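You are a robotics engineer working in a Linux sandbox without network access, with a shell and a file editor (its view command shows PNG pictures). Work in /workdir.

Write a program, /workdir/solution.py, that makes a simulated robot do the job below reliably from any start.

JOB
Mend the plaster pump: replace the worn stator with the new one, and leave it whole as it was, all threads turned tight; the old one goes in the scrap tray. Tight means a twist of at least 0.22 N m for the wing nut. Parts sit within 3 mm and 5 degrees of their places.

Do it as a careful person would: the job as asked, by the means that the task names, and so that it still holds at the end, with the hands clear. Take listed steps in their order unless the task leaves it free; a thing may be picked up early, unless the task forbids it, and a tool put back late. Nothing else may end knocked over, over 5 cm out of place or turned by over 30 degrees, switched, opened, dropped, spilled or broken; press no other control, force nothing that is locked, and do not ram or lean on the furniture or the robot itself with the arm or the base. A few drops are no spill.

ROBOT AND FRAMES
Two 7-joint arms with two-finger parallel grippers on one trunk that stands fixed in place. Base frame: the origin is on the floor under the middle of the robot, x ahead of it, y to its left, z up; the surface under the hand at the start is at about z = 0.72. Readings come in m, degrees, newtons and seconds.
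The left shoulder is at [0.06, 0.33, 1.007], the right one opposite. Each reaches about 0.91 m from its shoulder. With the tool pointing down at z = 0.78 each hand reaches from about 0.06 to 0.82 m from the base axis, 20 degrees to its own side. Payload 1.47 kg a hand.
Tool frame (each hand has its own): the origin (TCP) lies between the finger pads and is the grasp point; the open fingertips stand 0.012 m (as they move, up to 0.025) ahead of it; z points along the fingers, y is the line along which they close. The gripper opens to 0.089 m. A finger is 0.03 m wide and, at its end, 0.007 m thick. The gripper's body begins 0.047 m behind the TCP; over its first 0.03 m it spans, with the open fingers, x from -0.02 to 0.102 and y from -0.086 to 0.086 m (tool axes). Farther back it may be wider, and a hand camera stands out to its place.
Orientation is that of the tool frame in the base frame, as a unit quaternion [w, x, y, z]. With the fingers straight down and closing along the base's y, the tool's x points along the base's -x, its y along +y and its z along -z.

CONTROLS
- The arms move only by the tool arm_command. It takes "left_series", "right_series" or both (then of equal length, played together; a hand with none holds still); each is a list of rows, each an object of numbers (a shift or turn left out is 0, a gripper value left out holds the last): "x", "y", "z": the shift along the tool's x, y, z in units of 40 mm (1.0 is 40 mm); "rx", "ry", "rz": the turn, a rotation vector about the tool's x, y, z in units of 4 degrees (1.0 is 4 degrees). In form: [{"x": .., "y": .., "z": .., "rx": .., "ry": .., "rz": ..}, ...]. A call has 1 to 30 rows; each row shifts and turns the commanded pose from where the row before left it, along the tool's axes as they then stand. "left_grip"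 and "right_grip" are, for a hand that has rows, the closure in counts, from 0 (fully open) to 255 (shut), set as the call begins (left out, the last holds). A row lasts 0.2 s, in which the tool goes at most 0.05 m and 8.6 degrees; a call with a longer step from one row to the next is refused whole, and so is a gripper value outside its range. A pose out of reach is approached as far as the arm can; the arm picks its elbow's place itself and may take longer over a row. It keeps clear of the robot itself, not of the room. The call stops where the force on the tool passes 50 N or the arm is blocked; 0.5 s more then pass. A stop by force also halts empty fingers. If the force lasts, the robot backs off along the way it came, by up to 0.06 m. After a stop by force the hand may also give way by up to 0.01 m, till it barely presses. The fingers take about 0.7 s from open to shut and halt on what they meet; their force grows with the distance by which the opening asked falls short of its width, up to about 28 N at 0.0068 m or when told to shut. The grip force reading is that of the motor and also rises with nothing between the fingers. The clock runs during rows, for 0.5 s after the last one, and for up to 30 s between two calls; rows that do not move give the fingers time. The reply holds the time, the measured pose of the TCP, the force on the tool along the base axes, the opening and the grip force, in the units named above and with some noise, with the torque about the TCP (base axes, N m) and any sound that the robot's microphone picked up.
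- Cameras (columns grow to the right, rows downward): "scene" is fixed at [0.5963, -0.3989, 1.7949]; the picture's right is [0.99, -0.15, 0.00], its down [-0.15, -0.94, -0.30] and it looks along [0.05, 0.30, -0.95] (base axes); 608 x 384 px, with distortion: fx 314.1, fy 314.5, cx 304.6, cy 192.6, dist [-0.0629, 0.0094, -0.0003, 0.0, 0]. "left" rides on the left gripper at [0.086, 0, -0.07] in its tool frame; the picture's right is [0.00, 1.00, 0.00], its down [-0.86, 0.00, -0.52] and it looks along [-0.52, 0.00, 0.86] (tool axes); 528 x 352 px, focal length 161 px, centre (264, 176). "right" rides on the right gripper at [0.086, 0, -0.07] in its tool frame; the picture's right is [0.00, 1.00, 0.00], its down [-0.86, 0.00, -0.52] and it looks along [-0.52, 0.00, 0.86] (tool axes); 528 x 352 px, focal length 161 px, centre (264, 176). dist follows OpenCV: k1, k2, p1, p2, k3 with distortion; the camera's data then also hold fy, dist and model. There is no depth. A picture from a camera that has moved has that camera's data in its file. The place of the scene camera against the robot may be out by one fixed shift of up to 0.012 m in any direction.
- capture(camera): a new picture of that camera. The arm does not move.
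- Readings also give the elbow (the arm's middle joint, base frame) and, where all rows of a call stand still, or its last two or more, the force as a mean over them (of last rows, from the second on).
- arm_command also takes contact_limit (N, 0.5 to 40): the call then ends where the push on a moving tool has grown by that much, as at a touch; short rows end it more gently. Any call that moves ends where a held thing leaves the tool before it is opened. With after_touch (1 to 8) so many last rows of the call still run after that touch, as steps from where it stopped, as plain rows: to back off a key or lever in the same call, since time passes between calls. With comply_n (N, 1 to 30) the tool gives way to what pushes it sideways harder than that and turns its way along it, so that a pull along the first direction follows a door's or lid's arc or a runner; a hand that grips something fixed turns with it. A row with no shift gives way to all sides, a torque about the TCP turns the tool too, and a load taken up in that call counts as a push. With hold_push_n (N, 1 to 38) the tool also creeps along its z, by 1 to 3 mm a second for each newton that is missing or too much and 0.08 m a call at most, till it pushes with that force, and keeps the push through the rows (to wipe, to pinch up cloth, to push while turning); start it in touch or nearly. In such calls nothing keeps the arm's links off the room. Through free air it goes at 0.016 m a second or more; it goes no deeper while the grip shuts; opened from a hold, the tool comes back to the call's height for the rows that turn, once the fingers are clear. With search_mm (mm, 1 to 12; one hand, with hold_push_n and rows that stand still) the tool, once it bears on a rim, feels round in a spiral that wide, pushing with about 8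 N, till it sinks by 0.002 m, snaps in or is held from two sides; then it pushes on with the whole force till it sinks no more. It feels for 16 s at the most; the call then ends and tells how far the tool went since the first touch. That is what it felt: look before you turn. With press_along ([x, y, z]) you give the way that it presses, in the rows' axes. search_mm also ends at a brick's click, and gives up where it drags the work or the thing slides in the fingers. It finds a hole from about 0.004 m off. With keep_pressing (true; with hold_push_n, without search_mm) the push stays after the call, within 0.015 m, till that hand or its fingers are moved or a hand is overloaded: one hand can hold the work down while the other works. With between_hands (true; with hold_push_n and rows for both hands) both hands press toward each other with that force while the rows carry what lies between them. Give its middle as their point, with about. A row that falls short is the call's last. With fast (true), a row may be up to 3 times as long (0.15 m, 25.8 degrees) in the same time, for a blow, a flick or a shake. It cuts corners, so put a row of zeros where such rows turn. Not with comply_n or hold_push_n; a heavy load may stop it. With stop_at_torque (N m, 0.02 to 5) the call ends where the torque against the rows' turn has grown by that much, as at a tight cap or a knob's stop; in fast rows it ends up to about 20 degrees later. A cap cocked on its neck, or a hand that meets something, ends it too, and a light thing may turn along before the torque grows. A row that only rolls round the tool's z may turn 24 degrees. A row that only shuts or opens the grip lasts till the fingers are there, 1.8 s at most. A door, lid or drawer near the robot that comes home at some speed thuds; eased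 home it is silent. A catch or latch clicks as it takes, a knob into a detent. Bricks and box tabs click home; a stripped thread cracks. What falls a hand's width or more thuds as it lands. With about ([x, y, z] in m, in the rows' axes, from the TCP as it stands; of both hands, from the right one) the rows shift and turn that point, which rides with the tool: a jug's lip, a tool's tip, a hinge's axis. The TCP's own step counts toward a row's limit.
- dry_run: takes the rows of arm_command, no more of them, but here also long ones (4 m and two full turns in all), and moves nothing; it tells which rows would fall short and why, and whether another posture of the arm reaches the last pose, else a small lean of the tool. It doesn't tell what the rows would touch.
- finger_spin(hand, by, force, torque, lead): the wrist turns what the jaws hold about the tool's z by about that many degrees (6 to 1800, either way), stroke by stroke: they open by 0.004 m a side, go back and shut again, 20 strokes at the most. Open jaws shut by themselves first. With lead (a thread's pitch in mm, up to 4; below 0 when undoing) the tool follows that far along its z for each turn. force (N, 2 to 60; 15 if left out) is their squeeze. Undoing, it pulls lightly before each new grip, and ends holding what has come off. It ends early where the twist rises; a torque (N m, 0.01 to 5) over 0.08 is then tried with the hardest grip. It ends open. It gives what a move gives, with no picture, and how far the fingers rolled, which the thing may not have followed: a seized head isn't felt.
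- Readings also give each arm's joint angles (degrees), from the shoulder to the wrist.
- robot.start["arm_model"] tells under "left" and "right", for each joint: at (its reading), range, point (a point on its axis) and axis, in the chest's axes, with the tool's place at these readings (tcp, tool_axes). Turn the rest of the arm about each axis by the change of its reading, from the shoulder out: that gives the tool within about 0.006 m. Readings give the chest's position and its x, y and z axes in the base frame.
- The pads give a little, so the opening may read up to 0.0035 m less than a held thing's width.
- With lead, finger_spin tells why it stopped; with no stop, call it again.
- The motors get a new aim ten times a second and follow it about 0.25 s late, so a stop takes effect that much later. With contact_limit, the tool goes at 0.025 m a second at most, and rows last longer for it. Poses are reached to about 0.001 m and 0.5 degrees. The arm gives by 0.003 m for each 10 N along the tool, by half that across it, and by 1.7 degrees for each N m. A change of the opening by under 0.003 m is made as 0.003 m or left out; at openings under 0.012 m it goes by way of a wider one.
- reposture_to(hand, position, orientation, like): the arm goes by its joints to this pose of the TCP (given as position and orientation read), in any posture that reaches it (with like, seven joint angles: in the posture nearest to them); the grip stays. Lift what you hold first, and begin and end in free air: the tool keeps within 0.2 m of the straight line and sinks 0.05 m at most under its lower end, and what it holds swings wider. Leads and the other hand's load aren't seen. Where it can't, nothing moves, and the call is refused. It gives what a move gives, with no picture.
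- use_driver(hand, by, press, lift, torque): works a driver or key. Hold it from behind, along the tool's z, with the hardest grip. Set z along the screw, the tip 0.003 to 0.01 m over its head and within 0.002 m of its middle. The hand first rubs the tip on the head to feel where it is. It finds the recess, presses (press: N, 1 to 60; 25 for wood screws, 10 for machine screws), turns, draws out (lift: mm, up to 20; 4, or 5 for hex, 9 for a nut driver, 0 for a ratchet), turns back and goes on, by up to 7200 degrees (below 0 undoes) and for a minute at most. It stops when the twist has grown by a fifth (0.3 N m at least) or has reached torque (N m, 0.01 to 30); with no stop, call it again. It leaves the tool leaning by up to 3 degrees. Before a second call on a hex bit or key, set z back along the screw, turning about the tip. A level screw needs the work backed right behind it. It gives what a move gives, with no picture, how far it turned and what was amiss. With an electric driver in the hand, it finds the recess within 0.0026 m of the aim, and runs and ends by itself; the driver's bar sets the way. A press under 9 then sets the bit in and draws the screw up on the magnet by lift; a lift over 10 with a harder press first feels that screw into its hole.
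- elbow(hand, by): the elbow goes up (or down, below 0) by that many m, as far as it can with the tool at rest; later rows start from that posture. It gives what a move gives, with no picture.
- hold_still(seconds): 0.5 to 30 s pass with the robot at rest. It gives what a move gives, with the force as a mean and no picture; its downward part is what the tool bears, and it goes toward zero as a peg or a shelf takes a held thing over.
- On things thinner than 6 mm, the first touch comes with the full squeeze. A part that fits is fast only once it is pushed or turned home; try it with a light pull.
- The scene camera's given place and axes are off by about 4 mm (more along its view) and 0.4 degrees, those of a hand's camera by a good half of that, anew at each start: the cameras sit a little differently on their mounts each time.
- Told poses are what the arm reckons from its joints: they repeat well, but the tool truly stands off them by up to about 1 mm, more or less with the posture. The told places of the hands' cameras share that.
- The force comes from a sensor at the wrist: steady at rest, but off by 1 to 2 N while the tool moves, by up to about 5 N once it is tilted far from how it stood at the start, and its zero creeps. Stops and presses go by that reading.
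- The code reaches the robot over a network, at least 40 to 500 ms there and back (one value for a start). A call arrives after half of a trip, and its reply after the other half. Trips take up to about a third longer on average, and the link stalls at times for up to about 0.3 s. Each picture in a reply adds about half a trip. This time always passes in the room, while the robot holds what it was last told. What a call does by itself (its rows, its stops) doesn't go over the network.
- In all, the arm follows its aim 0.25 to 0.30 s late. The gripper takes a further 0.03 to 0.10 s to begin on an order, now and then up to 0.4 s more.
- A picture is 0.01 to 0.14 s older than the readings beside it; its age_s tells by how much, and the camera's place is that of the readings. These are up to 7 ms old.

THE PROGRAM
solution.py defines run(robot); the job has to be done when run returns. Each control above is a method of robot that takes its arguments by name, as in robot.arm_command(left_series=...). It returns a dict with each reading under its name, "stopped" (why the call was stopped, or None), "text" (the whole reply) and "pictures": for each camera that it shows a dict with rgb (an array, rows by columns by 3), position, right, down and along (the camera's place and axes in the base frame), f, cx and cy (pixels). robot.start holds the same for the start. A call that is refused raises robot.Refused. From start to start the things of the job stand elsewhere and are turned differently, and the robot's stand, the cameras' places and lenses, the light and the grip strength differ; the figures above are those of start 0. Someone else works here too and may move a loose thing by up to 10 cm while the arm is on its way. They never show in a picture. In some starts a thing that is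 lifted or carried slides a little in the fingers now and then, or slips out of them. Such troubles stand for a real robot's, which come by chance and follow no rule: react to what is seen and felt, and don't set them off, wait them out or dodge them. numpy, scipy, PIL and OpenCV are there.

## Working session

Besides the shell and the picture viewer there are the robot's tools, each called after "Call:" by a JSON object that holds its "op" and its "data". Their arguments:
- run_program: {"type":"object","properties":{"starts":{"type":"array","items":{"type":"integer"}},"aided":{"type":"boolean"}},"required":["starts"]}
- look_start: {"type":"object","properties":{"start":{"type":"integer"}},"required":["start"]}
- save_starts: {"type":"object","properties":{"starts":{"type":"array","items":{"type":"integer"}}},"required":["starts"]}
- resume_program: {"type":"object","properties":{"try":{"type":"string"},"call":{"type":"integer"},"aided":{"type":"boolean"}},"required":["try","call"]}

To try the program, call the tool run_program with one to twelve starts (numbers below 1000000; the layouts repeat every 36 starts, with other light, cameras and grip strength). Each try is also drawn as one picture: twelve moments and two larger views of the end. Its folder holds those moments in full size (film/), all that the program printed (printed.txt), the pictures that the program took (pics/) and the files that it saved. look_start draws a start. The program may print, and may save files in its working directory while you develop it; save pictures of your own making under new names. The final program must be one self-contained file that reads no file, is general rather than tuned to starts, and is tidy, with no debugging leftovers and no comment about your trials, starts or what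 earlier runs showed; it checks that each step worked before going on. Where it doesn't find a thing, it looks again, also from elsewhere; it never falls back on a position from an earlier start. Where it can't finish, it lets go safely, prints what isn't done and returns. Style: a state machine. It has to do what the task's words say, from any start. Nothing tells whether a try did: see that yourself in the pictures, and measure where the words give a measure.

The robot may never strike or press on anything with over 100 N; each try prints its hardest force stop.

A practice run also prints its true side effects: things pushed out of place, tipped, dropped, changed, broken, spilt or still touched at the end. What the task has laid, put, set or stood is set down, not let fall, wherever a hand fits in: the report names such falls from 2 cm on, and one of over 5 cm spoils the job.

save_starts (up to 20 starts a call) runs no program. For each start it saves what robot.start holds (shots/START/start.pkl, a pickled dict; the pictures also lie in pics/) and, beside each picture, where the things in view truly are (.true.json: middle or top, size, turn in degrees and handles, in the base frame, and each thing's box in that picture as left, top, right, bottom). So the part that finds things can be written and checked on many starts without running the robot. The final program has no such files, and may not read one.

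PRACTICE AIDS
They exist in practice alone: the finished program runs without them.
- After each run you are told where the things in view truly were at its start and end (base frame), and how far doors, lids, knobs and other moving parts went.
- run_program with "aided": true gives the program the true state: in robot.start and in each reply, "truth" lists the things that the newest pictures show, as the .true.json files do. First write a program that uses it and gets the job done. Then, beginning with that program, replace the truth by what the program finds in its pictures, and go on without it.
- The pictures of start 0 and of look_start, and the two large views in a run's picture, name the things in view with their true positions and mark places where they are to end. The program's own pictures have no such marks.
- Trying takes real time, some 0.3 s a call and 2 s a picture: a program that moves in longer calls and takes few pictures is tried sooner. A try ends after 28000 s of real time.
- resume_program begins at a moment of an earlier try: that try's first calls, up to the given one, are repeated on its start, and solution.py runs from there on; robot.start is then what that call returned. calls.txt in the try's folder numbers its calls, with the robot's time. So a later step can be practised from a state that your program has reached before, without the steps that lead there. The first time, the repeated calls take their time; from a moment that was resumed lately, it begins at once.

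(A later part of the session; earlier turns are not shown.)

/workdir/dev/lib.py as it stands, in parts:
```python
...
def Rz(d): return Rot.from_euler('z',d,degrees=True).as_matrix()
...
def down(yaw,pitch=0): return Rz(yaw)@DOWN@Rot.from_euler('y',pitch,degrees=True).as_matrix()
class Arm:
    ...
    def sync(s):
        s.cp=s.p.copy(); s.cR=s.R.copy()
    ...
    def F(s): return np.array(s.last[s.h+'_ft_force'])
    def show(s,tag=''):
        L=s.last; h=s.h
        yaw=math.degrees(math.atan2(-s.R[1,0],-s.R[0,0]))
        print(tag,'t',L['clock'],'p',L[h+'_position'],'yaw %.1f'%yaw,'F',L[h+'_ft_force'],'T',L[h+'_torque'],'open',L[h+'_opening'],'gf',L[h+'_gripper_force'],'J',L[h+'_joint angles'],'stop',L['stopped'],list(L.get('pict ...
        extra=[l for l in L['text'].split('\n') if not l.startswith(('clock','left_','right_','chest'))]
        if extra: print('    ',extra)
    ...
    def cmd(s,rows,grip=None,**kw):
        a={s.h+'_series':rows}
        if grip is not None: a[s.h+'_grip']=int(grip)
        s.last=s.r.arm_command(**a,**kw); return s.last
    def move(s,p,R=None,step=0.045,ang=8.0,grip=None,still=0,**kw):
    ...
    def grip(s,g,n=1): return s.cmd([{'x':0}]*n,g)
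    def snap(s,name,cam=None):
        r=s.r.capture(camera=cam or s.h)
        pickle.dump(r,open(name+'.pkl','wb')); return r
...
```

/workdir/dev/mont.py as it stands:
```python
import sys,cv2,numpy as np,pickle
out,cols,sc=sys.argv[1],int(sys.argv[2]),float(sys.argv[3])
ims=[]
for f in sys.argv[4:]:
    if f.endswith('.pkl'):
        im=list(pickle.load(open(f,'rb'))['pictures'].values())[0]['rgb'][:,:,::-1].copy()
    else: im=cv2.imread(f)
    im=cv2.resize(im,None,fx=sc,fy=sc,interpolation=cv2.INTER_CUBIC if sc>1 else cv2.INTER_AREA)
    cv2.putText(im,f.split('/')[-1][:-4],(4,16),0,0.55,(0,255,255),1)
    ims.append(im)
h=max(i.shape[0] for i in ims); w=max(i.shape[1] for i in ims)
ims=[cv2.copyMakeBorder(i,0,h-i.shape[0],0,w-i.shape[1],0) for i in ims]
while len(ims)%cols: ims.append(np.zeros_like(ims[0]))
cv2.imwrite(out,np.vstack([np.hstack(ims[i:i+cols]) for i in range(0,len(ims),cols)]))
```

View /workdir/pics/z.png

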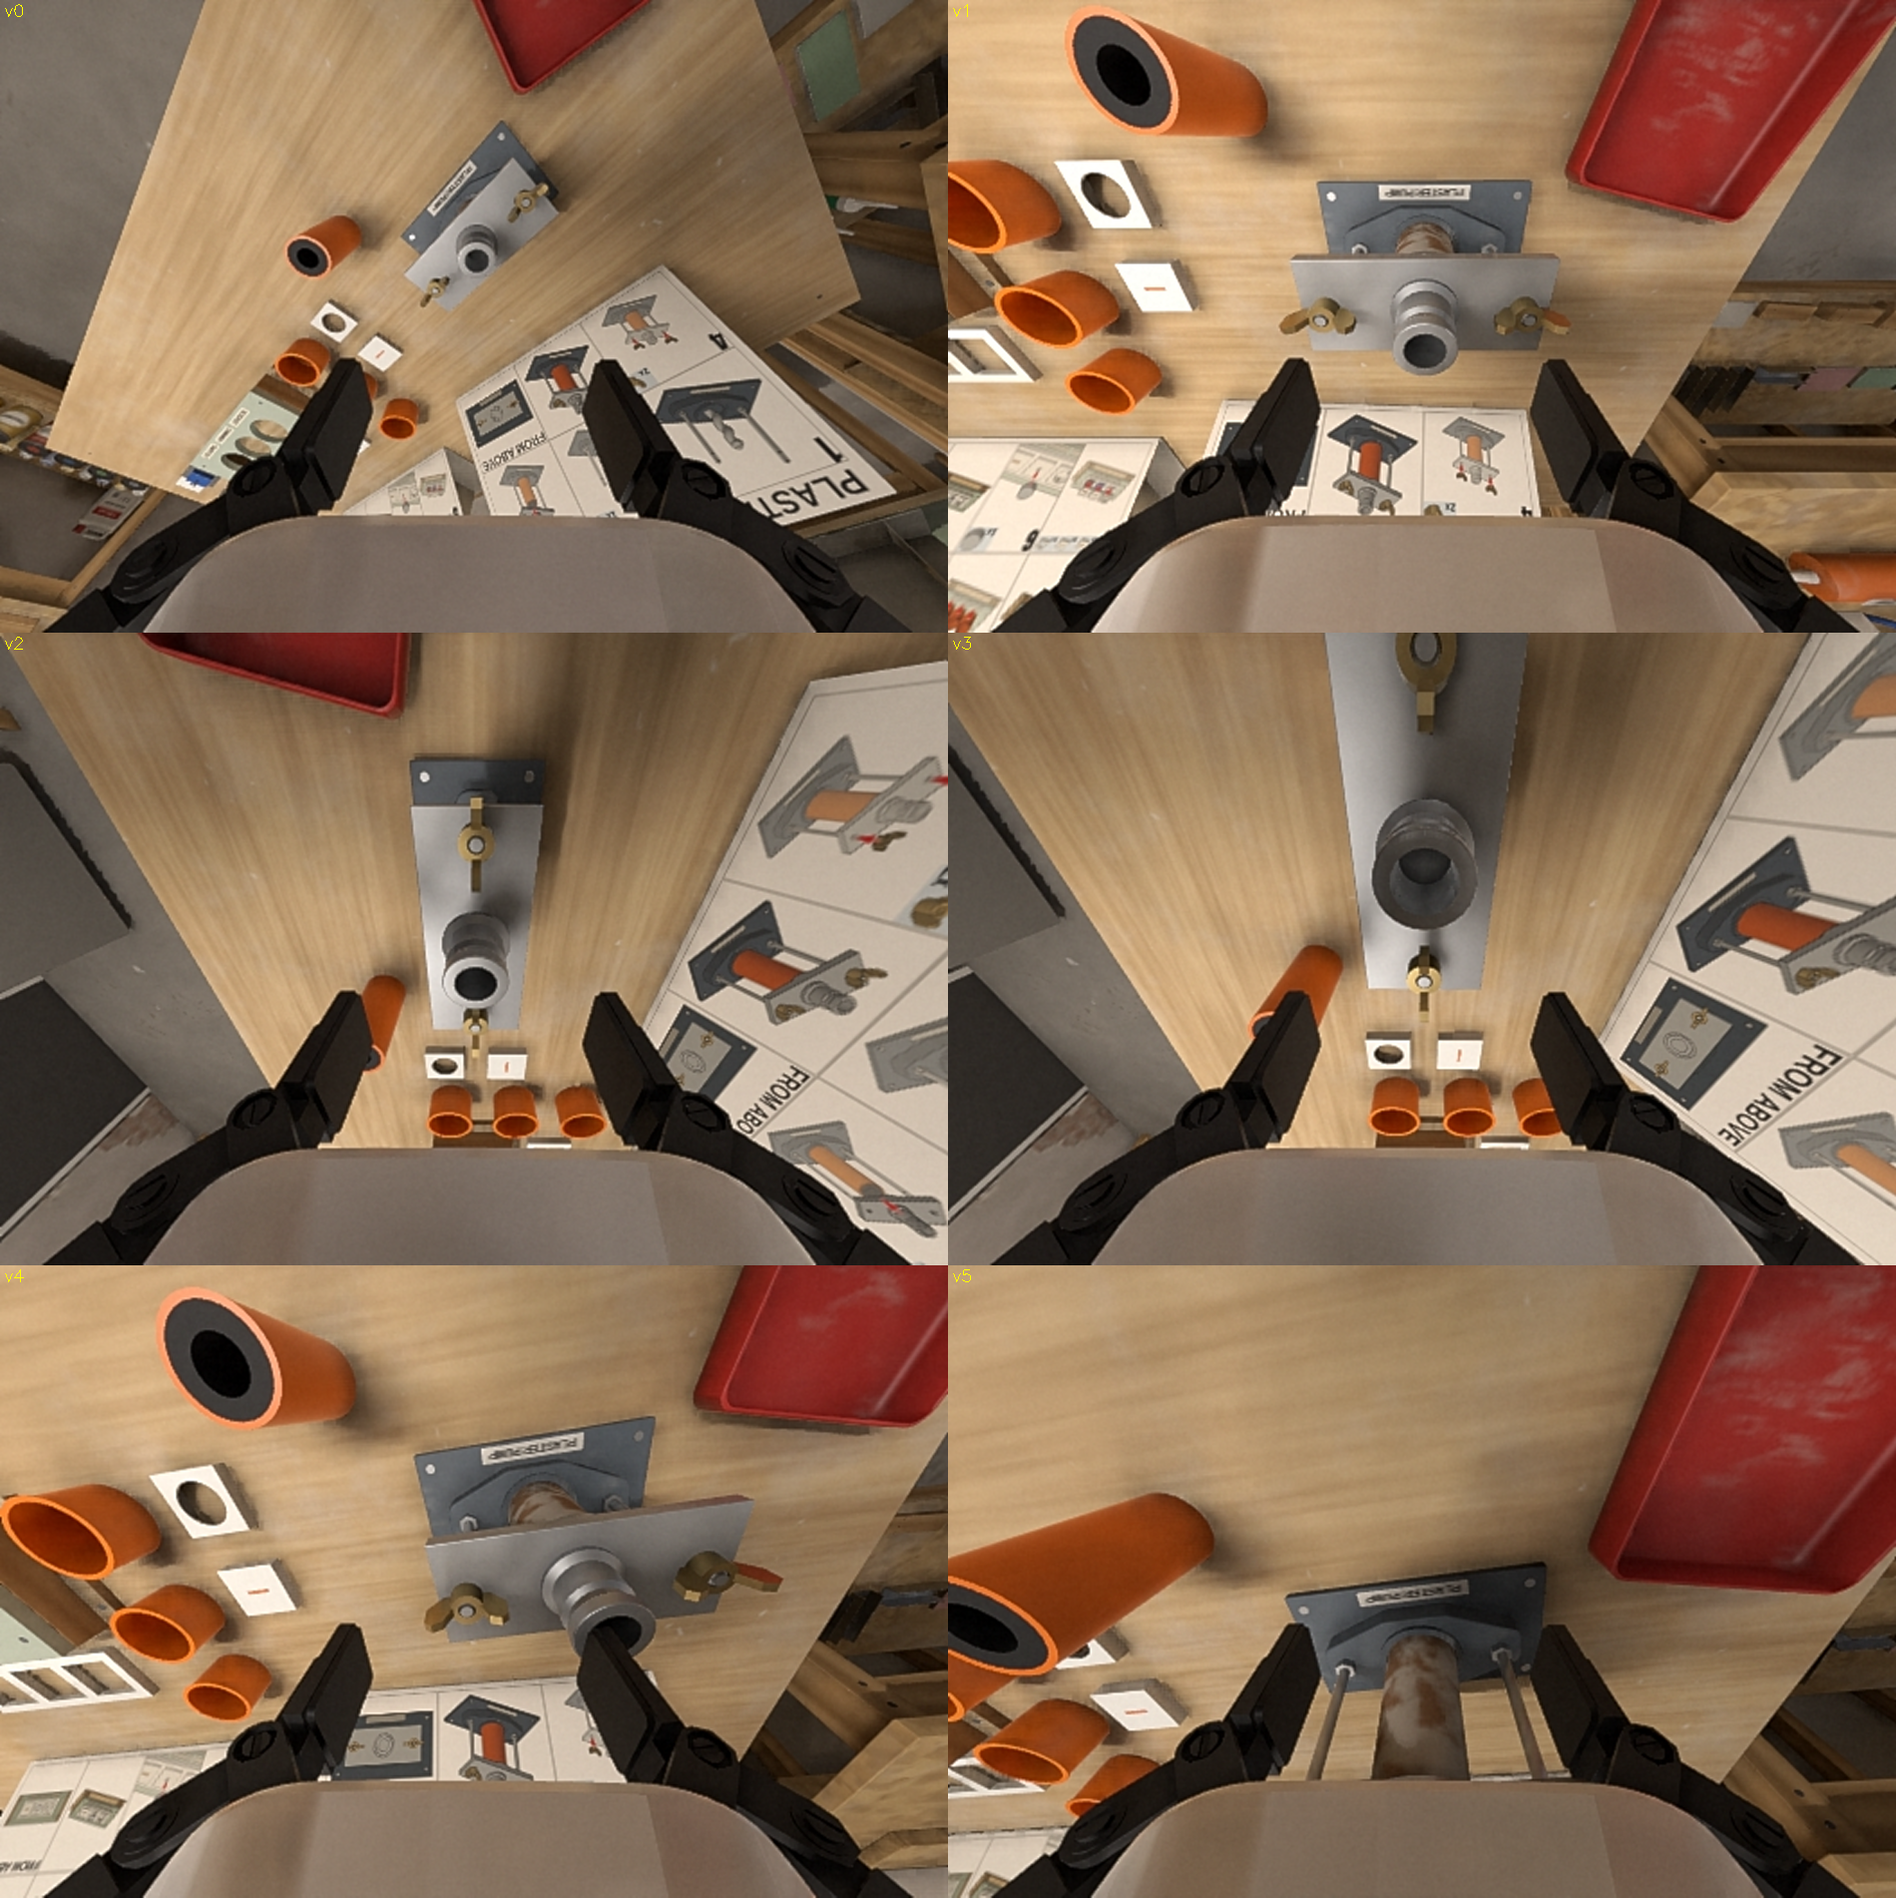

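```bash
cd /workdir; cat > solution.py <<'EOF'
import sys; sys.path.insert(0,'/workdir/dev')
from lib import *
def tr(a,names=('wing nut',)):
    print('      ',[(t['name'][:6],t['centre'],t['yaw'],t['tilt']) for t in a.last['truth'] if t['name'] in names])
def run(robot):
    a=Arm(robot,'right')
    n=np.array([0.617,-0.100,0.])
    a.move(n+[0,0,0.96],down(-45)); a.show('above')
    a.move(n+[0,0,0.90],down(-45),grip=120); a.show(); a.snap('v0')
    for z in (0.900,0.896,0.892,0.888,0.884):
        a.move(n+[0,0,z],still=2); a.show('z')
        a.grip(255); a.show('shut'); 
        if z in (0.896,0.884): a.snap('g%d'%(z*1000))
        a.grip(170); 
    a.move(n+[0,0,0.893],still=2); a.grip(255); a.show('shut');tr(a)
    for k in range(1,7):
        a.move(n+[0,0,0.893],down(-45+10*k),ang=3,still=2); a.show('turn'); tr(a)
    a.snap('v1')
    a.last=robot.finger_spin(hand='right',by=-360,lead=-1.25,force=20); a.show('spin'); tr(a); a.snap('v2')
EOF
```

```text
(no output)
```

Call:
{"op": "run_program", "data": {"starts": [0], "aided": true}}

```text
start 0: the program ran to its end; ended at 80 s after 31 calls; force stops 0; side effects: none; picture: runs/004_start0/film.png
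truly, at the start (base frame, m): new stator middle [0.683, -0.327, 0.77], turned -128.0 degrees; outlet flange middle [0.658, -0.141, 0.869], turned -45.0 degrees; wing nut middle [0.617, -0.1, 0.867], turned -45.0 degrees; wing nut middle [0.699, -0.182, 0.867], turned -45.0 degrees; worn stator middle [0.658, -0.141, 0.796], turned -45.0 degrees; worm scrap top [0.427, -0.076, 0.724], turned -58.0 degrees
truly, at the end (base frame, m): new stator middle [0.683, -0.327, 0.77], turned -128.0 degrees; outlet flange middle [0.658, -0.141, 0.869], turned -45.0 degrees; wing nut middle [0.617, -0.1, 0.869], turned 14.0 degrees; wing nut middle [0.699, -0.182, 0.867], turned -45.0 degrees; worn stator middle [0.658, -0.141, 0.796], turned -45.0 degrees; worm scrap top [0.427, -0.076, 0.724], turned -58.0 degrees; scrap tray middle [0.427, -0.076, 0.737], turned -58.0 degrees; pump leaflet middle [0.939, 0.038, 0.853], turned -48.0 degrees; switch rocker middle [0.888, -0.307, 0.727], turned -45.0 degrees; socket cover middle [0.824, -0.371, 0.727], turned -45.0 degrees
.0]"]
       [('wing n', [0.617, -0.1, 0.867], -45.0, 0), ('wing n', [0.699, -0.182, 0.867], -45.0, 0)]
turn t 27.7 p [0.616, -0.1005, 0.8938] yaw -35.7 F [-3.3, -1.1, 3.0] T [-0.08, 0.07, -0.29] open 0.0048 gf 26.1 J [161.8, -43.0, -123.8, 87.5, -37.2, 70.0, -100.1] stop None []
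     ["right joints allow a turn about the tool's z of: [280.0, -80.0]"]
       [('wing n', [0.617, -0.1, 0.867], -36.0, 0), ('wing n', [0.699, -0.182, 0.867], -45.0, 0)]
turn t 29.6 p [0.616, -0.1007, 0.8938] yaw -25.4 F [-3.8, -0.8, 2.7] T [-0.11, 0.0, -0.15] open 0.0044 gf 26.4 J [161.5, -43.4, -123.2, 87.4, -37.6, 70.3, -110.3] stop None []
     ["right joints allow a turn about the tool's z of: [290.0, -70.0]"]
       [('wing n', [0.617, -0.1, 0.868], -26.0, 0), ('wing n', [0.699, -0.182, 0.867], -45.0, 0)]
turn t 31.5 p [0.616, -0.1008, 0.8938] yaw -15.2 F [-4.1, -2.7, 2.9] T [-0.07, 0.08, -0.04] open 0.0044 gf 26.0 J [160.7, -44.7, -121.2, 86.9, -39.6, 71.5, -119.5] stop None []
     ["right joints allow a turn about the tool's z of: [300.0, -60.0]"]
       [('wing n', [0.617, -0.1, 0.868], -15.0, 0), ('wing n', [0.699, -0.182, 0.867], -45.0, 0)]
turn t 33.5 p [0.6161, -0.1007, 0.8938] yaw -5.0 F [-4.2, -2.5, 3.5] T [-0.14, 0.12, -0.04] open 0.0044 gf 26.6 J [159.4, -46.0, -119.0, 86.9, -41.3, 72.2, -128.7] stop None []
     ["right joints allow a turn about the tool's z of: [310.0, -50.0]"]
       [('wing n', [0.617, -0.1, 0.868], -5.0, 0), ('wing n', [0.699, -0.182, 0.867], -45.0, 0)]
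turn t 35.4 p [0.6161, -0.1009, 0.8938] yaw 5.2 F [-3.9, -3.2, 3.6] T [-0.11, 0.17, -0.02] open 0.0044 gf 26.2 J [158.9, -46.4, -118.3, 87.1, -42.0, 72.3, -138.6] stop None []
     ["right joints allow a turn about the tool's z of: [320.0, -40.0]"]
       [('wing n', [0.617, -0.1, 0.868], 5.0, 0), ('wing n', [0.699, -0.182, 0.867], -45.0, 0)]
turn t 37.5 p [0.6162, -0.101, 0.8938] yaw 15.1 F [-5.8, -4.1, 4.8] T [-0.04, -0.14, -0.03] open 0.0044 gf 26.4 J [158.2, -47.8, -116.4, 86.8, -43.7, 73.4, -147.7] stop None []
     ["right joints allow a turn about the tool's z of: [330.0, -30.0]"]
       [('wing n', [0.617, -0.1, 0.868], 15.0, 0), ('wing n', [0.699, -0.182, 0.867], -45.0, 0)]
spin t 79.6 p [0.617, -0.1009, 0.8957] yaw 14.4 F [0.0, -0.3, 0.1] T [0.04, -0.01, 0.0] open 0.0531 gf 0.1 J [152.7, -62.5, -98.2, 85.2, -61.7, 84.9, -139.7] stop None []
     ['fingers rolled: -360.0', 'strokes: 3']
       [('wing n', [0.617, -0.1, 0.869], 14.0, 0), ('wing n', [0.699, -0.182, 0.867], -45.0, 0)]
```

```bash
cd /workdir; grep -v "allow a turn" runs/004_start0/printed.txt | cut -c1-150 | head -14; python3 dev/mont.py pics/z.png 2 1.5 runs/004_start0/{v0,g896,g884,v2}.pkl
```

```text
above t 2.6 p [0.6169, -0.1003, 0.9607] yaw -45.3 F [0.7, 0.4, 0.7] T [-0.04, 0.08, 0.0] open 0.0888 gf 0.1 J [163.4, -38.5, -123.7, 80.9, -32.0, 77.5
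 t 3.7 p [0.6172, -0.1001, 0.9001] yaw -45.2 F [0.4, 0.4, 0.5] T [-0.06, 0.05, 0.0] open 0.0476 gf 0.1 J [163.2, -41.2, -126.1, 87.1, -34.6, 69.5, -92
z t 5.3 p [0.6167, -0.1003, 0.8997] yaw -45.2 F [0.0, 0.2, 0.2] T [-0.03, 0.0, 0.0] open 0.0476 gf 0.0 J [163.1, -41.1, -126.1, 87.3, -34.5, 69.4, -92
shut t 6.7 p [0.6163, -0.1006, 0.8994] yaw -45.2 F [-1.4, -1.2, 0.0] T [-0.04, 0.06, 0.04] open 0.0044 gf 26.4 J [163.1, -41.1, -126.1, 87.3, -34.5, 6
z t 9.1 p [0.6162, -0.1007, 0.8957] yaw -45.2 F [0.2, -0.1, -0.2] T [0.01, 0.03, 0.0] open 0.0299 gf 0.0 J [163.0, -41.4, -126.1, 87.7, -34.8, 69.0, -
shut t 10.4 p [0.6163, -0.1007, 0.8957] yaw -45.2 F [0.0, -0.1, -0.3] T [0.02, -0.02, 0.02] open 0.0044 gf 26.1 J [163.0, -41.4, -126.1, 87.7, -34.9, 
z t 13.1 p [0.6166, -0.1004, 0.8913] yaw -45.2 F [0.0, -0.1, 0.2] T [0.01, 0.0, 0.0] open 0.0299 gf 0.1 J [163.1, -41.8, -126.2, 87.9, -35.2, 68.6, -9
shut t 14.5 p [0.6166, -0.1009, 0.8933] yaw -45.2 F [-1.3, -0.8, 3.3] T [-0.07, -0.01, 0.01] open 0.0044 gf 26.6 J [163.0, -41.6, -126.2, 87.8, -35.1,
z t 16.9 p [0.6172, -0.1002, 0.8875] yaw -45.0 F [0.1, 0.5, 0.1] T [-0.08, 0.0, 0.0] open 0.0299 gf 0.0 J [163.1, -42.1, -126.4, 88.1, -35.6, 68.2, -9
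shut t 18.2 p [0.6168, -0.1007, 0.8876] yaw -45.0 F [-1.7, -1.3, 0.1] T [-0.08, 0.07, 0.01] open 0.0168 gf 27.4 J [163.1, -42.1, -126.4, 88.1, -35.6, 
z t 20.6 p [0.6168, -0.1005, 0.8837] yaw -45.0 F [0.5, 0.5, 0.1] T [-0.09, 0.08, 0.0] open 0.0299 gf 0.0 J [163.2, -42.4, -126.5, 88.3, -35.9, 67.9, -
shut t 21.8 p [0.6166, -0.1007, 0.8838] yaw -45.0 F [-0.1, -0.2, 0.5] T [-0.1, 0.12, 0.0] open 0.0168 gf 27.5 J [163.2, -42.4, -126.5, 88.2, -35.9, 68
shut t 25.8 p [0.6161, -0.1004, 0.8937] yaw -45.0 F [-2.1, -1.5, 3.0] T [-0.08, 0.05, 0.01] open 0.0044 gf 26.0 J [163.1, -41.9, -125.9, 87.5, -35.5, 
       [('wing n', [0.617, -0.1, 0.867], -45.0, 0), ('wing n', [0.699, -0.182, 0.867], -45.0, 0)]
```

View /workdir/pics/z.png

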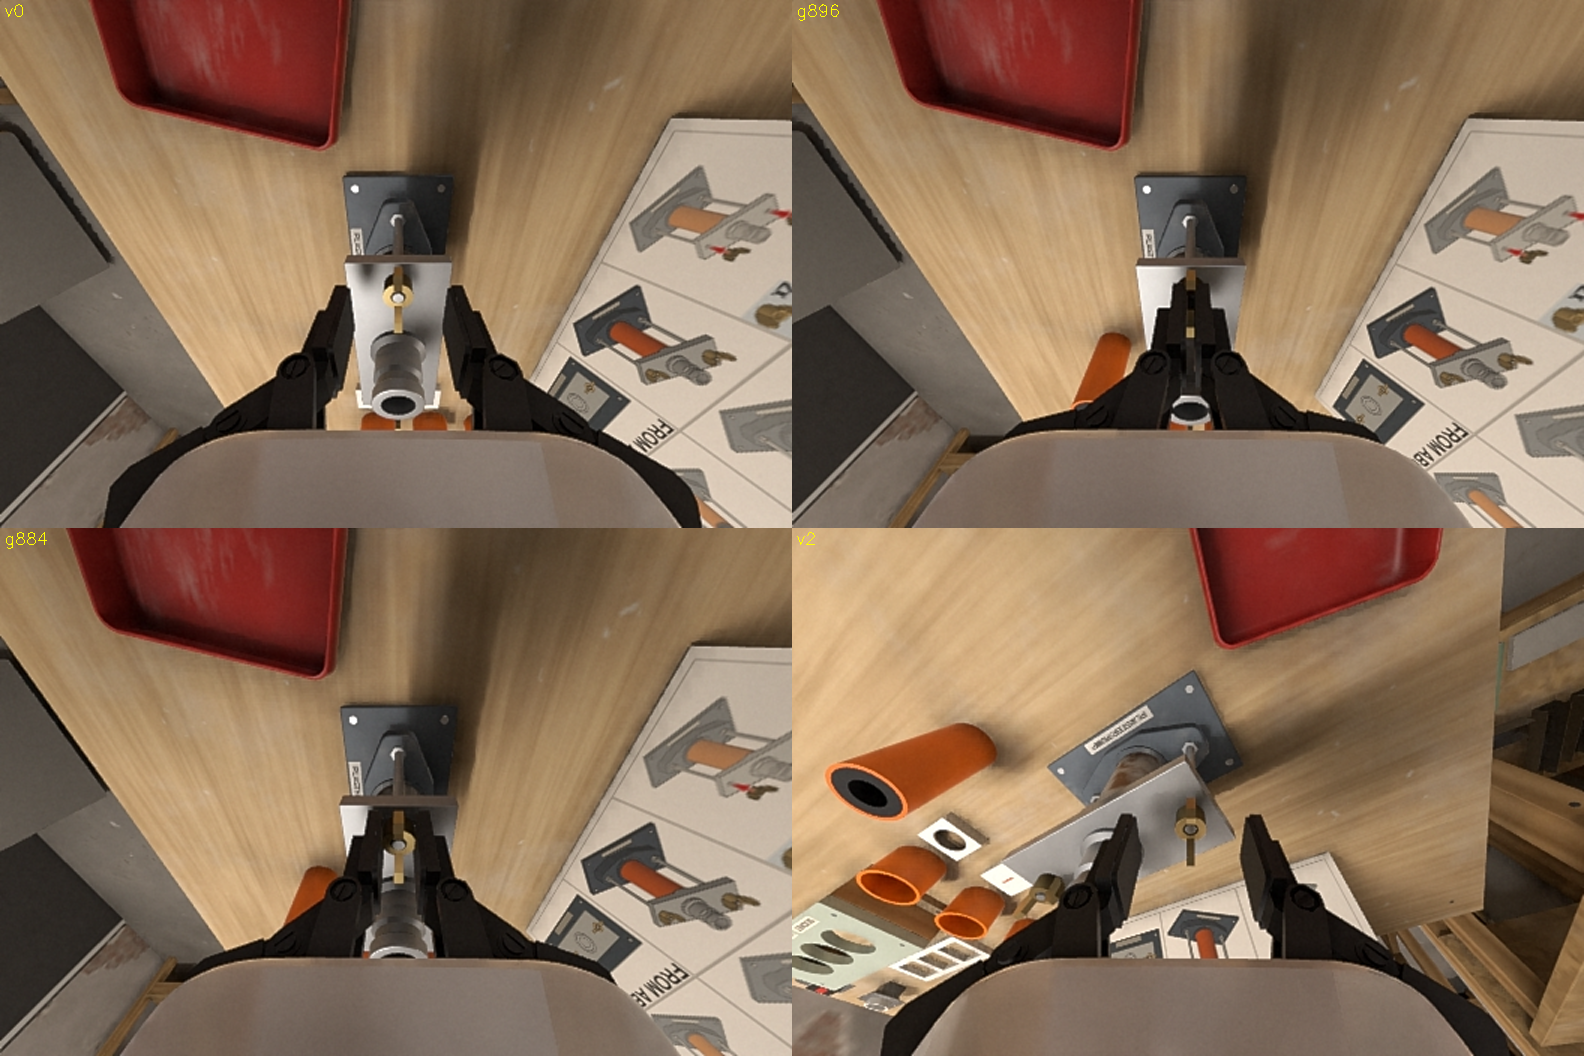

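```bash
cd /workdir; python3 - <<'EOF'
s=open('dev/lib.py').read()
s=s.replace("""l.startswith(('clock','left_','right_','chest'))]""","""l.startswith(('clock','left_','right_','chest')) and 'allow a turn' not in l]""")
s=s.replace("""'J',L[h+'_joint angles'],'stop',L['stopped'],list(L.get('pictures',{})))""","""'J1/7',L[h+'_joint angles'][0],L[h+'_joint angles'][6],L['stopped'] or '')""")
s+='''
def tr(a,names=('wing nut',)):
    print('      ',[(t['name'][:6],t['centre'],t['yaw'],t['tilt']) for t in a.last['truth'] if t['name'] in names])
def roll(a,deg,dz=0,grip=None,still=0,per=22.5,**kw):
    """deg>0: counter-clockwise from above; dz: up"""
    n=int(np.ceil(abs(deg)/per))
    rows=[{'rz':-deg/n/4,'z':-dz/n/0.04}]*n+[{}]*still
    a.cmd(rows,grip,**kw)
    if a.last['stopped']: a.sync()
    else: a.cR=Rz(deg)@a.cR; a.cp=a.cp+[0,0,dz]
'''
open('dev/lib.py','w').write(s)
EOF
cat > solution.py <<'EOF'
import sys; sys.path.insert(0,'/workdir/dev')
from lib import *
def run(robot):
    a=Arm(robot,'right')
    n=np.array([0.617,-0.100,0.])
    a.move(n+[0,0,0.96],down(-45)); a.show('above')
    a.move(n+[0,0,0.886],down(-45),grip=110); a.show(); a.snap('v0')
    for k in range(24):
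        roll(a,-180); 
        a.grip(255); a.show('shut %d'%k)
        roll(a,180,0.00075,still=2); a.show('turned'); tr(a)
        F0=a.F[2]
        a.move(a.cp+[0,0,0.002],still=2); a.show('pull')
        if F0-a.F[2]<2: break
        a.move(a.cp-[0,0,0.002]);
        a.grip(110)
    a.move(a.cp+[0,0,0.03],still=2,step=0.005); a.show('lift'); tr(a); a.snap('v1')
EOF
```

```text
(no output)
```

Call:
{"op": "run_program", "data": {"starts": [0], "aided": true}}

```text
start 0: the program ran to its end; ended at 14 s after 9 calls; force stops 1, the hardest at 50 N; side effects: worm nut0 is still touched; picture: runs/005_start0/film.png
truly, at the start (base frame, m): new stator middle [0.683, -0.327, 0.77], turned -128.0 degrees; outlet flange middle [0.658, -0.141, 0.869], turned -45.0 degrees; wing nut middle [0.617, -0.1, 0.867], turned -45.0 degrees; wing nut middle [0.699, -0.182, 0.867], turned -45.0 degrees; worn stator middle [0.658, -0.141, 0.796], turned -45.0 degrees; worm scrap top [0.427, -0.076, 0.724], turned -58.0 degrees
truly, at the end (base frame, m): new stator middle [0.683, -0.327, 0.77], turned -128.0 degrees; outlet flange middle [0.658, -0.141, 0.869], turned -45.0 degrees; wing nut middle [0.617, -0.1, 0.868], turned 135.0 degrees; wing nut middle [0.699, -0.182, 0.867], turned -45.0 degrees; worn stator middle [0.658, -0.141, 0.796], turned -45.0 degrees; worm scrap top [0.427, -0.076, 0.724], turned -58.0 degrees; scrap tray middle [0.427, -0.076, 0.737], turned -58.0 degrees; pump leaflet middle [0.939, 0.038, 0.853], turned -48.0 degrees; switch rocker middle [0.888, -0.307, 0.727], turned -45.0 degrees; socket cover middle [0.824, -0.371, 0.727], turned -45.0 degrees
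above t 2.6 p [0.6169, -0.1003, 0.9607] yaw -45.3 F [0.7, 0.4, 0.7] T [-0.04, 0.08, 0.0] open 0.0888 gf 0.1 J1/7 163.4 -93.9 
 t 3.7 p [0.6172, -0.1006, 0.886] yaw -45.2 F [0.2, 0.4, 0.7] T [-0.06, 0.03, -0.01] open 0.0508 gf 0.1 J1/7 163.1 -91.6 
shut 0 t 7.7 p [0.6163, -0.1006, 0.885] yaw 134.8 F [-1.8, -1.2, 0.5] T [-0.03, 0.01, 0.01] open 0.0168 gf 28.1 J1/7 164.7 87.3 
turned t 10.4 p [0.617, -0.1013, 0.8859] yaw -45.0 F [2.0, -1.8, 0.0] T [-0.02, 0.0, 0.0] open 0.0161 gf 28.2 J1/7 153.6 -81.6 
       [('wing n', [0.617, -0.1, 0.868], 115.0, 0), ('wing n', [0.699, -0.182, 0.867], -45.0, 0)]
pull t 11.7 p [0.617, -0.1013, 0.8859] yaw -45.1 F [2.7, -1.7, -1.6] T [-0.01, 0.06, -0.01] open 0.0161 gf 27.6 J1/7 153.7 -81.6 
lift t 13.5 p [0.616, -0.1004, 0.8972] yaw -44.9 F [-0.4, -1.6, -2.0] T [-0.02, 0.07, -0.02] open 0.0044 gf 26.6 J1/7 153.1 -81.8 stopped in row 6 (right hand): the force on the tool passed its limit at 50 N (the readings are from after the stop); the commanded pose is now the measured one
     ['stops so far: 1, the hardest at 50 N', 'stopped in row 6 (right hand): the force on the tool passed its limit at 50 N (the readings are from after the stop); the commanded pose is now the measured one']
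       [('wing n', [0.617, -0.1, 0.868], 135.0, 0), ('wing n', [0.699, -0.182, 0.867], -45.0, 0)]
```

```bash
cd /workdir; cut -c1-170 runs/005_start0/printed.txt | head -24
```

```text
above t 2.6 p [0.6169, -0.1003, 0.9607] yaw -45.3 F [0.7, 0.4, 0.7] T [-0.04, 0.08, 0.0] open 0.0888 gf 0.1 J1/7 163.4 -93.9 
 t 3.7 p [0.6172, -0.1006, 0.886] yaw -45.2 F [0.2, 0.4, 0.7] T [-0.06, 0.03, -0.01] open 0.0508 gf 0.1 J1/7 163.1 -91.6 
shut 0 t 7.7 p [0.6163, -0.1006, 0.885] yaw 134.8 F [-1.8, -1.2, 0.5] T [-0.03, 0.01, 0.01] open 0.0168 gf 28.1 J1/7 164.7 87.3 
turned t 10.4 p [0.617, -0.1013, 0.8859] yaw -45.0 F [2.0, -1.8, 0.0] T [-0.02, 0.0, 0.0] open 0.0161 gf 28.2 J1/7 153.6 -81.6 
       [('wing n', [0.617, -0.1, 0.868], 115.0, 0), ('wing n', [0.699, -0.182, 0.867], -45.0, 0)]
pull t 11.7 p [0.617, -0.1013, 0.8859] yaw -45.1 F [2.7, -1.7, -1.6] T [-0.01, 0.06, -0.01] open 0.0161 gf 27.6 J1/7 153.7 -81.6 
lift t 13.5 p [0.616, -0.1004, 0.8972] yaw -44.9 F [-0.4, -1.6, -2.0] T [-0.02, 0.07, -0.02] open 0.0044 gf 26.6 J1/7 153.1 -81.8 stopped in row 6 (right hand): the force
     ['stops so far: 1, the hardest at 50 N', 'stopped in row 6 (right hand): the force on the tool passed its limit at 50 N (the readings are from after the stop); the c
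       [('wing n', [0.617, -0.1, 0.868], 135.0, 0), ('wing n', [0.699, -0.182, 0.867], -45.0, 0)]
```

```bash
cd /workdir; cat > solution.py <<'EOF'
import sys; sys.path.insert(0,'/workdir/dev')
from lib import *
import time
def run(robot):
    t0=time.time()
    a=Arm(robot,'right')
    n=np.array([0.617,-0.100,0.])
    a.move(n+[0,0,0.96],down(-45)); a.show('above')
    z=0.8955
    a.move(n+[0,0,z],down(-45),grip=110); a.show()
    for k in range(20):
        roll(a,-180); a.move(n+[0,0,z],down(-225))
        a.grip(255); a.show('shut %d'%k)
        roll(a,180,0.00075,still=2); a.show('turned'); tr(a)
        z+=0.00075
        a.move(a.cp+[0,0,0.008],step=0.002,contact_limit=5); a.show('pull')
        if not a.last['stopped']: break
        a.grip(110)
    else: return
    a.move(a.cp+[0,0,0.03],still=2,step=0.005,contact_limit=5); a.show('lift'); tr(a); a.snap('v1')
    print(time.time()-t0)
EOF
```

```text
(no output)
```

Call:
{"op": "run_program", "data": {"starts": [0], "aided": true}}

```text
start 0: the program ran to its end; ended at 76 s after 45 calls; force stops 0; side effects: none; picture: runs/006_start0/film.png
truly, at the start (base frame, m): new stator middle [0.683, -0.327, 0.77], turned -128.0 degrees; outlet flange middle [0.658, -0.141, 0.869], turned -45.0 degrees; wing nut middle [0.617, -0.1, 0.867], turned -45.0 degrees; wing nut middle [0.699, -0.182, 0.867], turned -45.0 degrees; worn stator middle [0.658, -0.141, 0.796], turned -45.0 degrees; worm scrap top [0.427, -0.076, 0.724], turned -58.0 degrees
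truly, at the end (base frame, m): new stator middle [0.683, -0.327, 0.77], turned -128.0 degrees; outlet flange middle [0.658, -0.142, 0.869], turned -45.0 degrees; wing nut middle [0.617, -0.1, 0.871], turned -41.0 degrees; wing nut middle [0.699, -0.182, 0.867], turned -45.0 degrees; worn stator middle [0.658, -0.141, 0.796], turned -45.0 degrees; worm scrap top [0.427, -0.076, 0.724], turned -58.0 degrees; scrap tray middle [0.427, -0.076, 0.737], turned -58.0 degrees; pump leaflet middle [0.939, 0.038, 0.853], turned -48.0 degrees; switch rocker middle [0.888, -0.307, 0.727], turned -45.0 degrees; socket cover middle [0.824, -0.371, 0.727], turned -45.0 degrees
7, 0.09, -0.02] open 0.0044 gf 26.1 J1/7 165.4 90.3 
turned t 52.2 p [0.6152, -0.0982, 0.8997] yaw -44.5 F [-6.2, 3.4, 0.6] T [0.0, 0.11, -0.04] open 0.0044 gf 26.4 J1/7 155.5 -80.1 
       [('wing n', [0.617, -0.1, 0.871], 135.0, 0), ('wing n', [0.699, -0.182, 0.867], -45.0, 0)]
pull t 53.8 p [0.6152, -0.0982, 0.8997] yaw -44.4 F [-0.9, 1.1, 0.6] T [0.01, -0.01, 0.02] open 0.0044 gf 26.3 J1/7 155.6 -80.3 stopped in row 4 (right hand): the force on the tool changed by as much as was asked; the commanded pose now lies on the row's line, as far along as the tool got
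     ["stopped in row 4 (right hand): the force on the tool changed by as much as was asked; the commanded pose now lies on the row's line, as far along as the tool got"]
shut 5 t 59.9 p [0.6176, -0.0999, 0.8999] yaw 134.8 F [1.4, 1.4, 0.6] T [0.03, -0.09, -0.02] open 0.0044 gf 26.3 J1/7 166.9 93.7 
turned t 62.6 p [0.6142, -0.0965, 0.9018] yaw -44.8 F [-3.9, 3.1, 2.4] T [0.11, 0.01, -0.04] open 0.0044 gf 26.5 J1/7 158.4 -78.6 
       [('wing n', [0.617, -0.1, 0.871], -45.0, 0), ('wing n', [0.699, -0.182, 0.867], -45.0, 0)]
pull t 64.0 p [0.6142, -0.0965, 0.9018] yaw -44.7 F [0.0, 0.3, 0.5] T [0.02, -0.06, -0.02] open 0.0044 gf 26.3 J1/7 158.3 -78.6 stopped in row 4 (right hand): the force on the tool changed by as much as was asked; the commanded pose now lies on the row's line, as far along as the tool got
     ["stopped in row 4 (right hand): the force on the tool changed by as much as was asked; the commanded pose now lies on the row's line, as far along as the tool got"]
shut 6 t 70.2 p [0.6186, -0.0988, 0.9015] yaw 136.1 F [4.2, 3.7, 0.4] T [0.04, -0.12, 0.05] open 0.0032 gf 25.5 J1/7 170.0 98.1 
turned t 71.5 p [0.6175, -0.1006, 0.9034] yaw 159.3 F [0.2, 0.6, 0.7] T [-0.05, -0.04, 0.0] open 0.0 gf 22.5 J1/7 168.3 76.3 stopped in row 2 (right hand): the held thing left the tool; the commanded pose is now the measured one
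     ['stopped in row 2 (right hand): the held thing left the tool; the commanded pose is now the measured one']
       [('wing n', [0.617, -0.1, 0.871], -41.0, 0), ('wing n', [0.699, -0.182, 0.867], -45.0, 0)]
pull t 73.3 p [0.6174, -0.1001, 0.911] yaw 159.3 F [-0.1, 0.5, -0.3] T [-0.09, -0.03, -0.01] open 0.0 gf 22.5 J1/7 168.3 75.8 
lift t 75.8 p [0.6172, -0.1005, 0.9414] yaw 159.3 F [-0.2, 0.3, 0.0] T [-0.05, -0.03, 0.0] open 0.0 gf 22.3 J1/7 168.5 74.1 
       [('wing n', [0.617, -0.1, 0.871], -41.0, 0), ('wing n', [0.699, -0.182, 0.867], -45.0, 0)]
121.10841035842896
```

```bash
cd /workdir; cut -c1-200 runs/006_start0/printed.txt | head -8
```

```text
above t 2.6 p [0.6169, -0.1003, 0.9607] yaw -45.3 F [0.7, 0.4, 0.7] T [-0.04, 0.08, 0.0] open 0.0888 gf 0.1 J1/7 163.4 -93.9 
 t 3.7 p [0.6162, -0.1, 0.8954] yaw -45.2 F [0.2, 0.6, 0.6] T [-0.08, 0.03, -0.01] open 0.0508 gf 0.1 J1/7 163.0 -91.9 
shut 0 t 8.3 p [0.6163, -0.1004, 0.8949] yaw 135.0 F [-0.9, -0.4, 0.4] T [-0.07, 0.02, 0.03] open 0.0044 gf 26.1 J1/7 164.6 87.0 
turned t 11.0 p [0.6172, -0.1012, 0.8956] yaw -45.0 F [2.3, -1.1, 0.0] T [-0.07, -0.01, -0.02] open 0.0044 gf 26.5 J1/7 153.4 -81.6 
       [('wing n', [0.617, -0.1, 0.868], 135.0, 0), ('wing n', [0.699, -0.182, 0.867], -45.0, 0)]
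pull t 12.5 p [0.6173, -0.1012, 0.8956] yaw -45.0 F [-1.0, -2.7, -0.1] T [-0.06, 0.03, -0.04] open 0.0044 gf 26.5 J1/7 153.6 -81.7 stopped in row 4 (right hand): the force on the tool changed by as mu
     ["stopped in row 4 (right hand): the force on the tool changed by as much as was asked; the commanded pose now lies on the row's line, as far along as the tool got"]
shut 1 t 18.5 p [0.616, -0.0997, 0.8962] yaw 135.0 F [-1.5, -1.7, 0.1] T [-0.05, 0.09, -0.02] open 0.0044 gf 26.3 J1/7 164.2 87.7 
```

```bash
cd /workdir; grep -v '\["stopp\|\[.stopp' runs/006_start0/printed.txt | cut -c1-140 | tail -n +7 | head -20; python3 dev/mont.py pics/z.png 1 2 runs/006_start0/v1.pkl
```

```text
shut 1 t 18.5 p [0.616, -0.0997, 0.8962] yaw 135.0 F [-1.5, -1.7, 0.1] T [-0.05, 0.09, -0.02] open 0.0044 gf 26.3 J1/7 164.2 87.7 
turned t 21.2 p [0.6176, -0.1016, 0.8968] yaw -45.2 F [1.1, -3.1, 0.6] T [-0.13, -0.03, -0.03] open 0.0044 gf 26.3 J1/7 153.7 -81.5 
       [('wing n', [0.617, -0.1, 0.869], -45.0, 0), ('wing n', [0.699, -0.182, 0.867], -45.0, 0)]
pull t 22.8 p [0.6176, -0.1015, 0.8968] yaw -45.3 F [1.4, -2.1, 0.5] T [-0.05, 0.04, 0.02] open 0.0044 gf 25.9 J1/7 153.7 -81.5 stopped in r
shut 2 t 28.9 p [0.6146, -0.0983, 0.8968] yaw 135.1 F [-3.4, -2.1, 1.3] T [-0.11, 0.09, -0.05] open 0.0044 gf 26.0 J1/7 164.2 88.1 
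turned t 31.6 p [0.6186, -0.1027, 0.8973] yaw -45.2 F [4.9, -4.3, 0.4] T [-0.28, -0.14, -0.04] open 0.0044 gf 26.2 J1/7 153.9 -81.4 
       [('wing n', [0.617, -0.1, 0.869], 135.0, 0), ('wing n', [0.699, -0.182, 0.867], -45.0, 0)]
pull t 33.2 p [0.6187, -0.1027, 0.8973] yaw -45.2 F [0.2, 0.5, 0.4] T [-0.09, 0.01, -0.02] open 0.0044 gf 26.1 J1/7 154.0 -81.5 stopped in r
shut 3 t 39.3 p [0.6165, -0.1002, 0.8982] yaw 134.8 F [-2.6, -1.4, 2.0] T [-0.12, 0.03, 0.0] open 0.0044 gf 26.4 J1/7 164.7 89.4 
turned t 42.0 p [0.6161, -0.0997, 0.8987] yaw -44.8 F [-3.1, 0.0, -0.1] T [0.05, 0.09, -0.04] open 0.0044 gf 26.6 J1/7 154.6 -81.0 
       [('wing n', [0.617, -0.1, 0.87], -45.0, 0), ('wing n', [0.699, -0.182, 0.867], -45.0, 0)]
pull t 43.5 p [0.6161, -0.0998, 0.8987] yaw -44.9 F [-1.2, 0.3, -1.2] T [0.01, 0.03, 0.0] open 0.0044 gf 26.4 J1/7 154.6 -80.9 stopped in ro
shut 4 t 49.5 p [0.6172, -0.1006, 0.899] yaw 135.2 F [-0.3, -0.2, 0.1] T [-0.07, 0.09, -0.02] open 0.0044 gf 26.1 J1/7 165.4 90.3 
turned t 52.2 p [0.6152, -0.0982, 0.8997] yaw -44.5 F [-6.2, 3.4, 0.6] T [0.0, 0.11, -0.04] open 0.0044 gf 26.4 J1/7 155.5 -80.1 
       [('wing n', [0.617, -0.1, 0.871], 135.0, 0), ('wing n', [0.699, -0.182, 0.867], -45.0, 0)]
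pull t 53.8 p [0.6152, -0.0982, 0.8997] yaw -44.4 F [-0.9, 1.1, 0.6] T [0.01, -0.01, 0.02] open 0.0044 gf 26.3 J1/7 155.6 -80.3 stopped in r
shut 5 t 59.9 p [0.6176, -0.0999, 0.8999] yaw 134.8 F [1.4, 1.4, 0.6] T [0.03, -0.09, -0.02] open 0.0044 gf 26.3 J1/7 166.9 93.7 
turned t 62.6 p [0.6142, -0.0965, 0.9018] yaw -44.8 F [-3.9, 3.1, 2.4] T [0.11, 0.01, -0.04] open 0.0044 gf 26.5 J1/7 158.4 -78.6 
       [('wing n', [0.617, -0.1, 0.871], -45.0, 0), ('wing n', [0.699, -0.182, 0.867], -45.0, 0)]
pull t 64.0 p [0.6142, -0.0965, 0.9018] yaw -44.7 F [0.0, 0.3, 0.5] T [0.02, -0.06, -0.02] open 0.0044 gf 26.3 J1/7 158.3 -78.6 stopped in r
```

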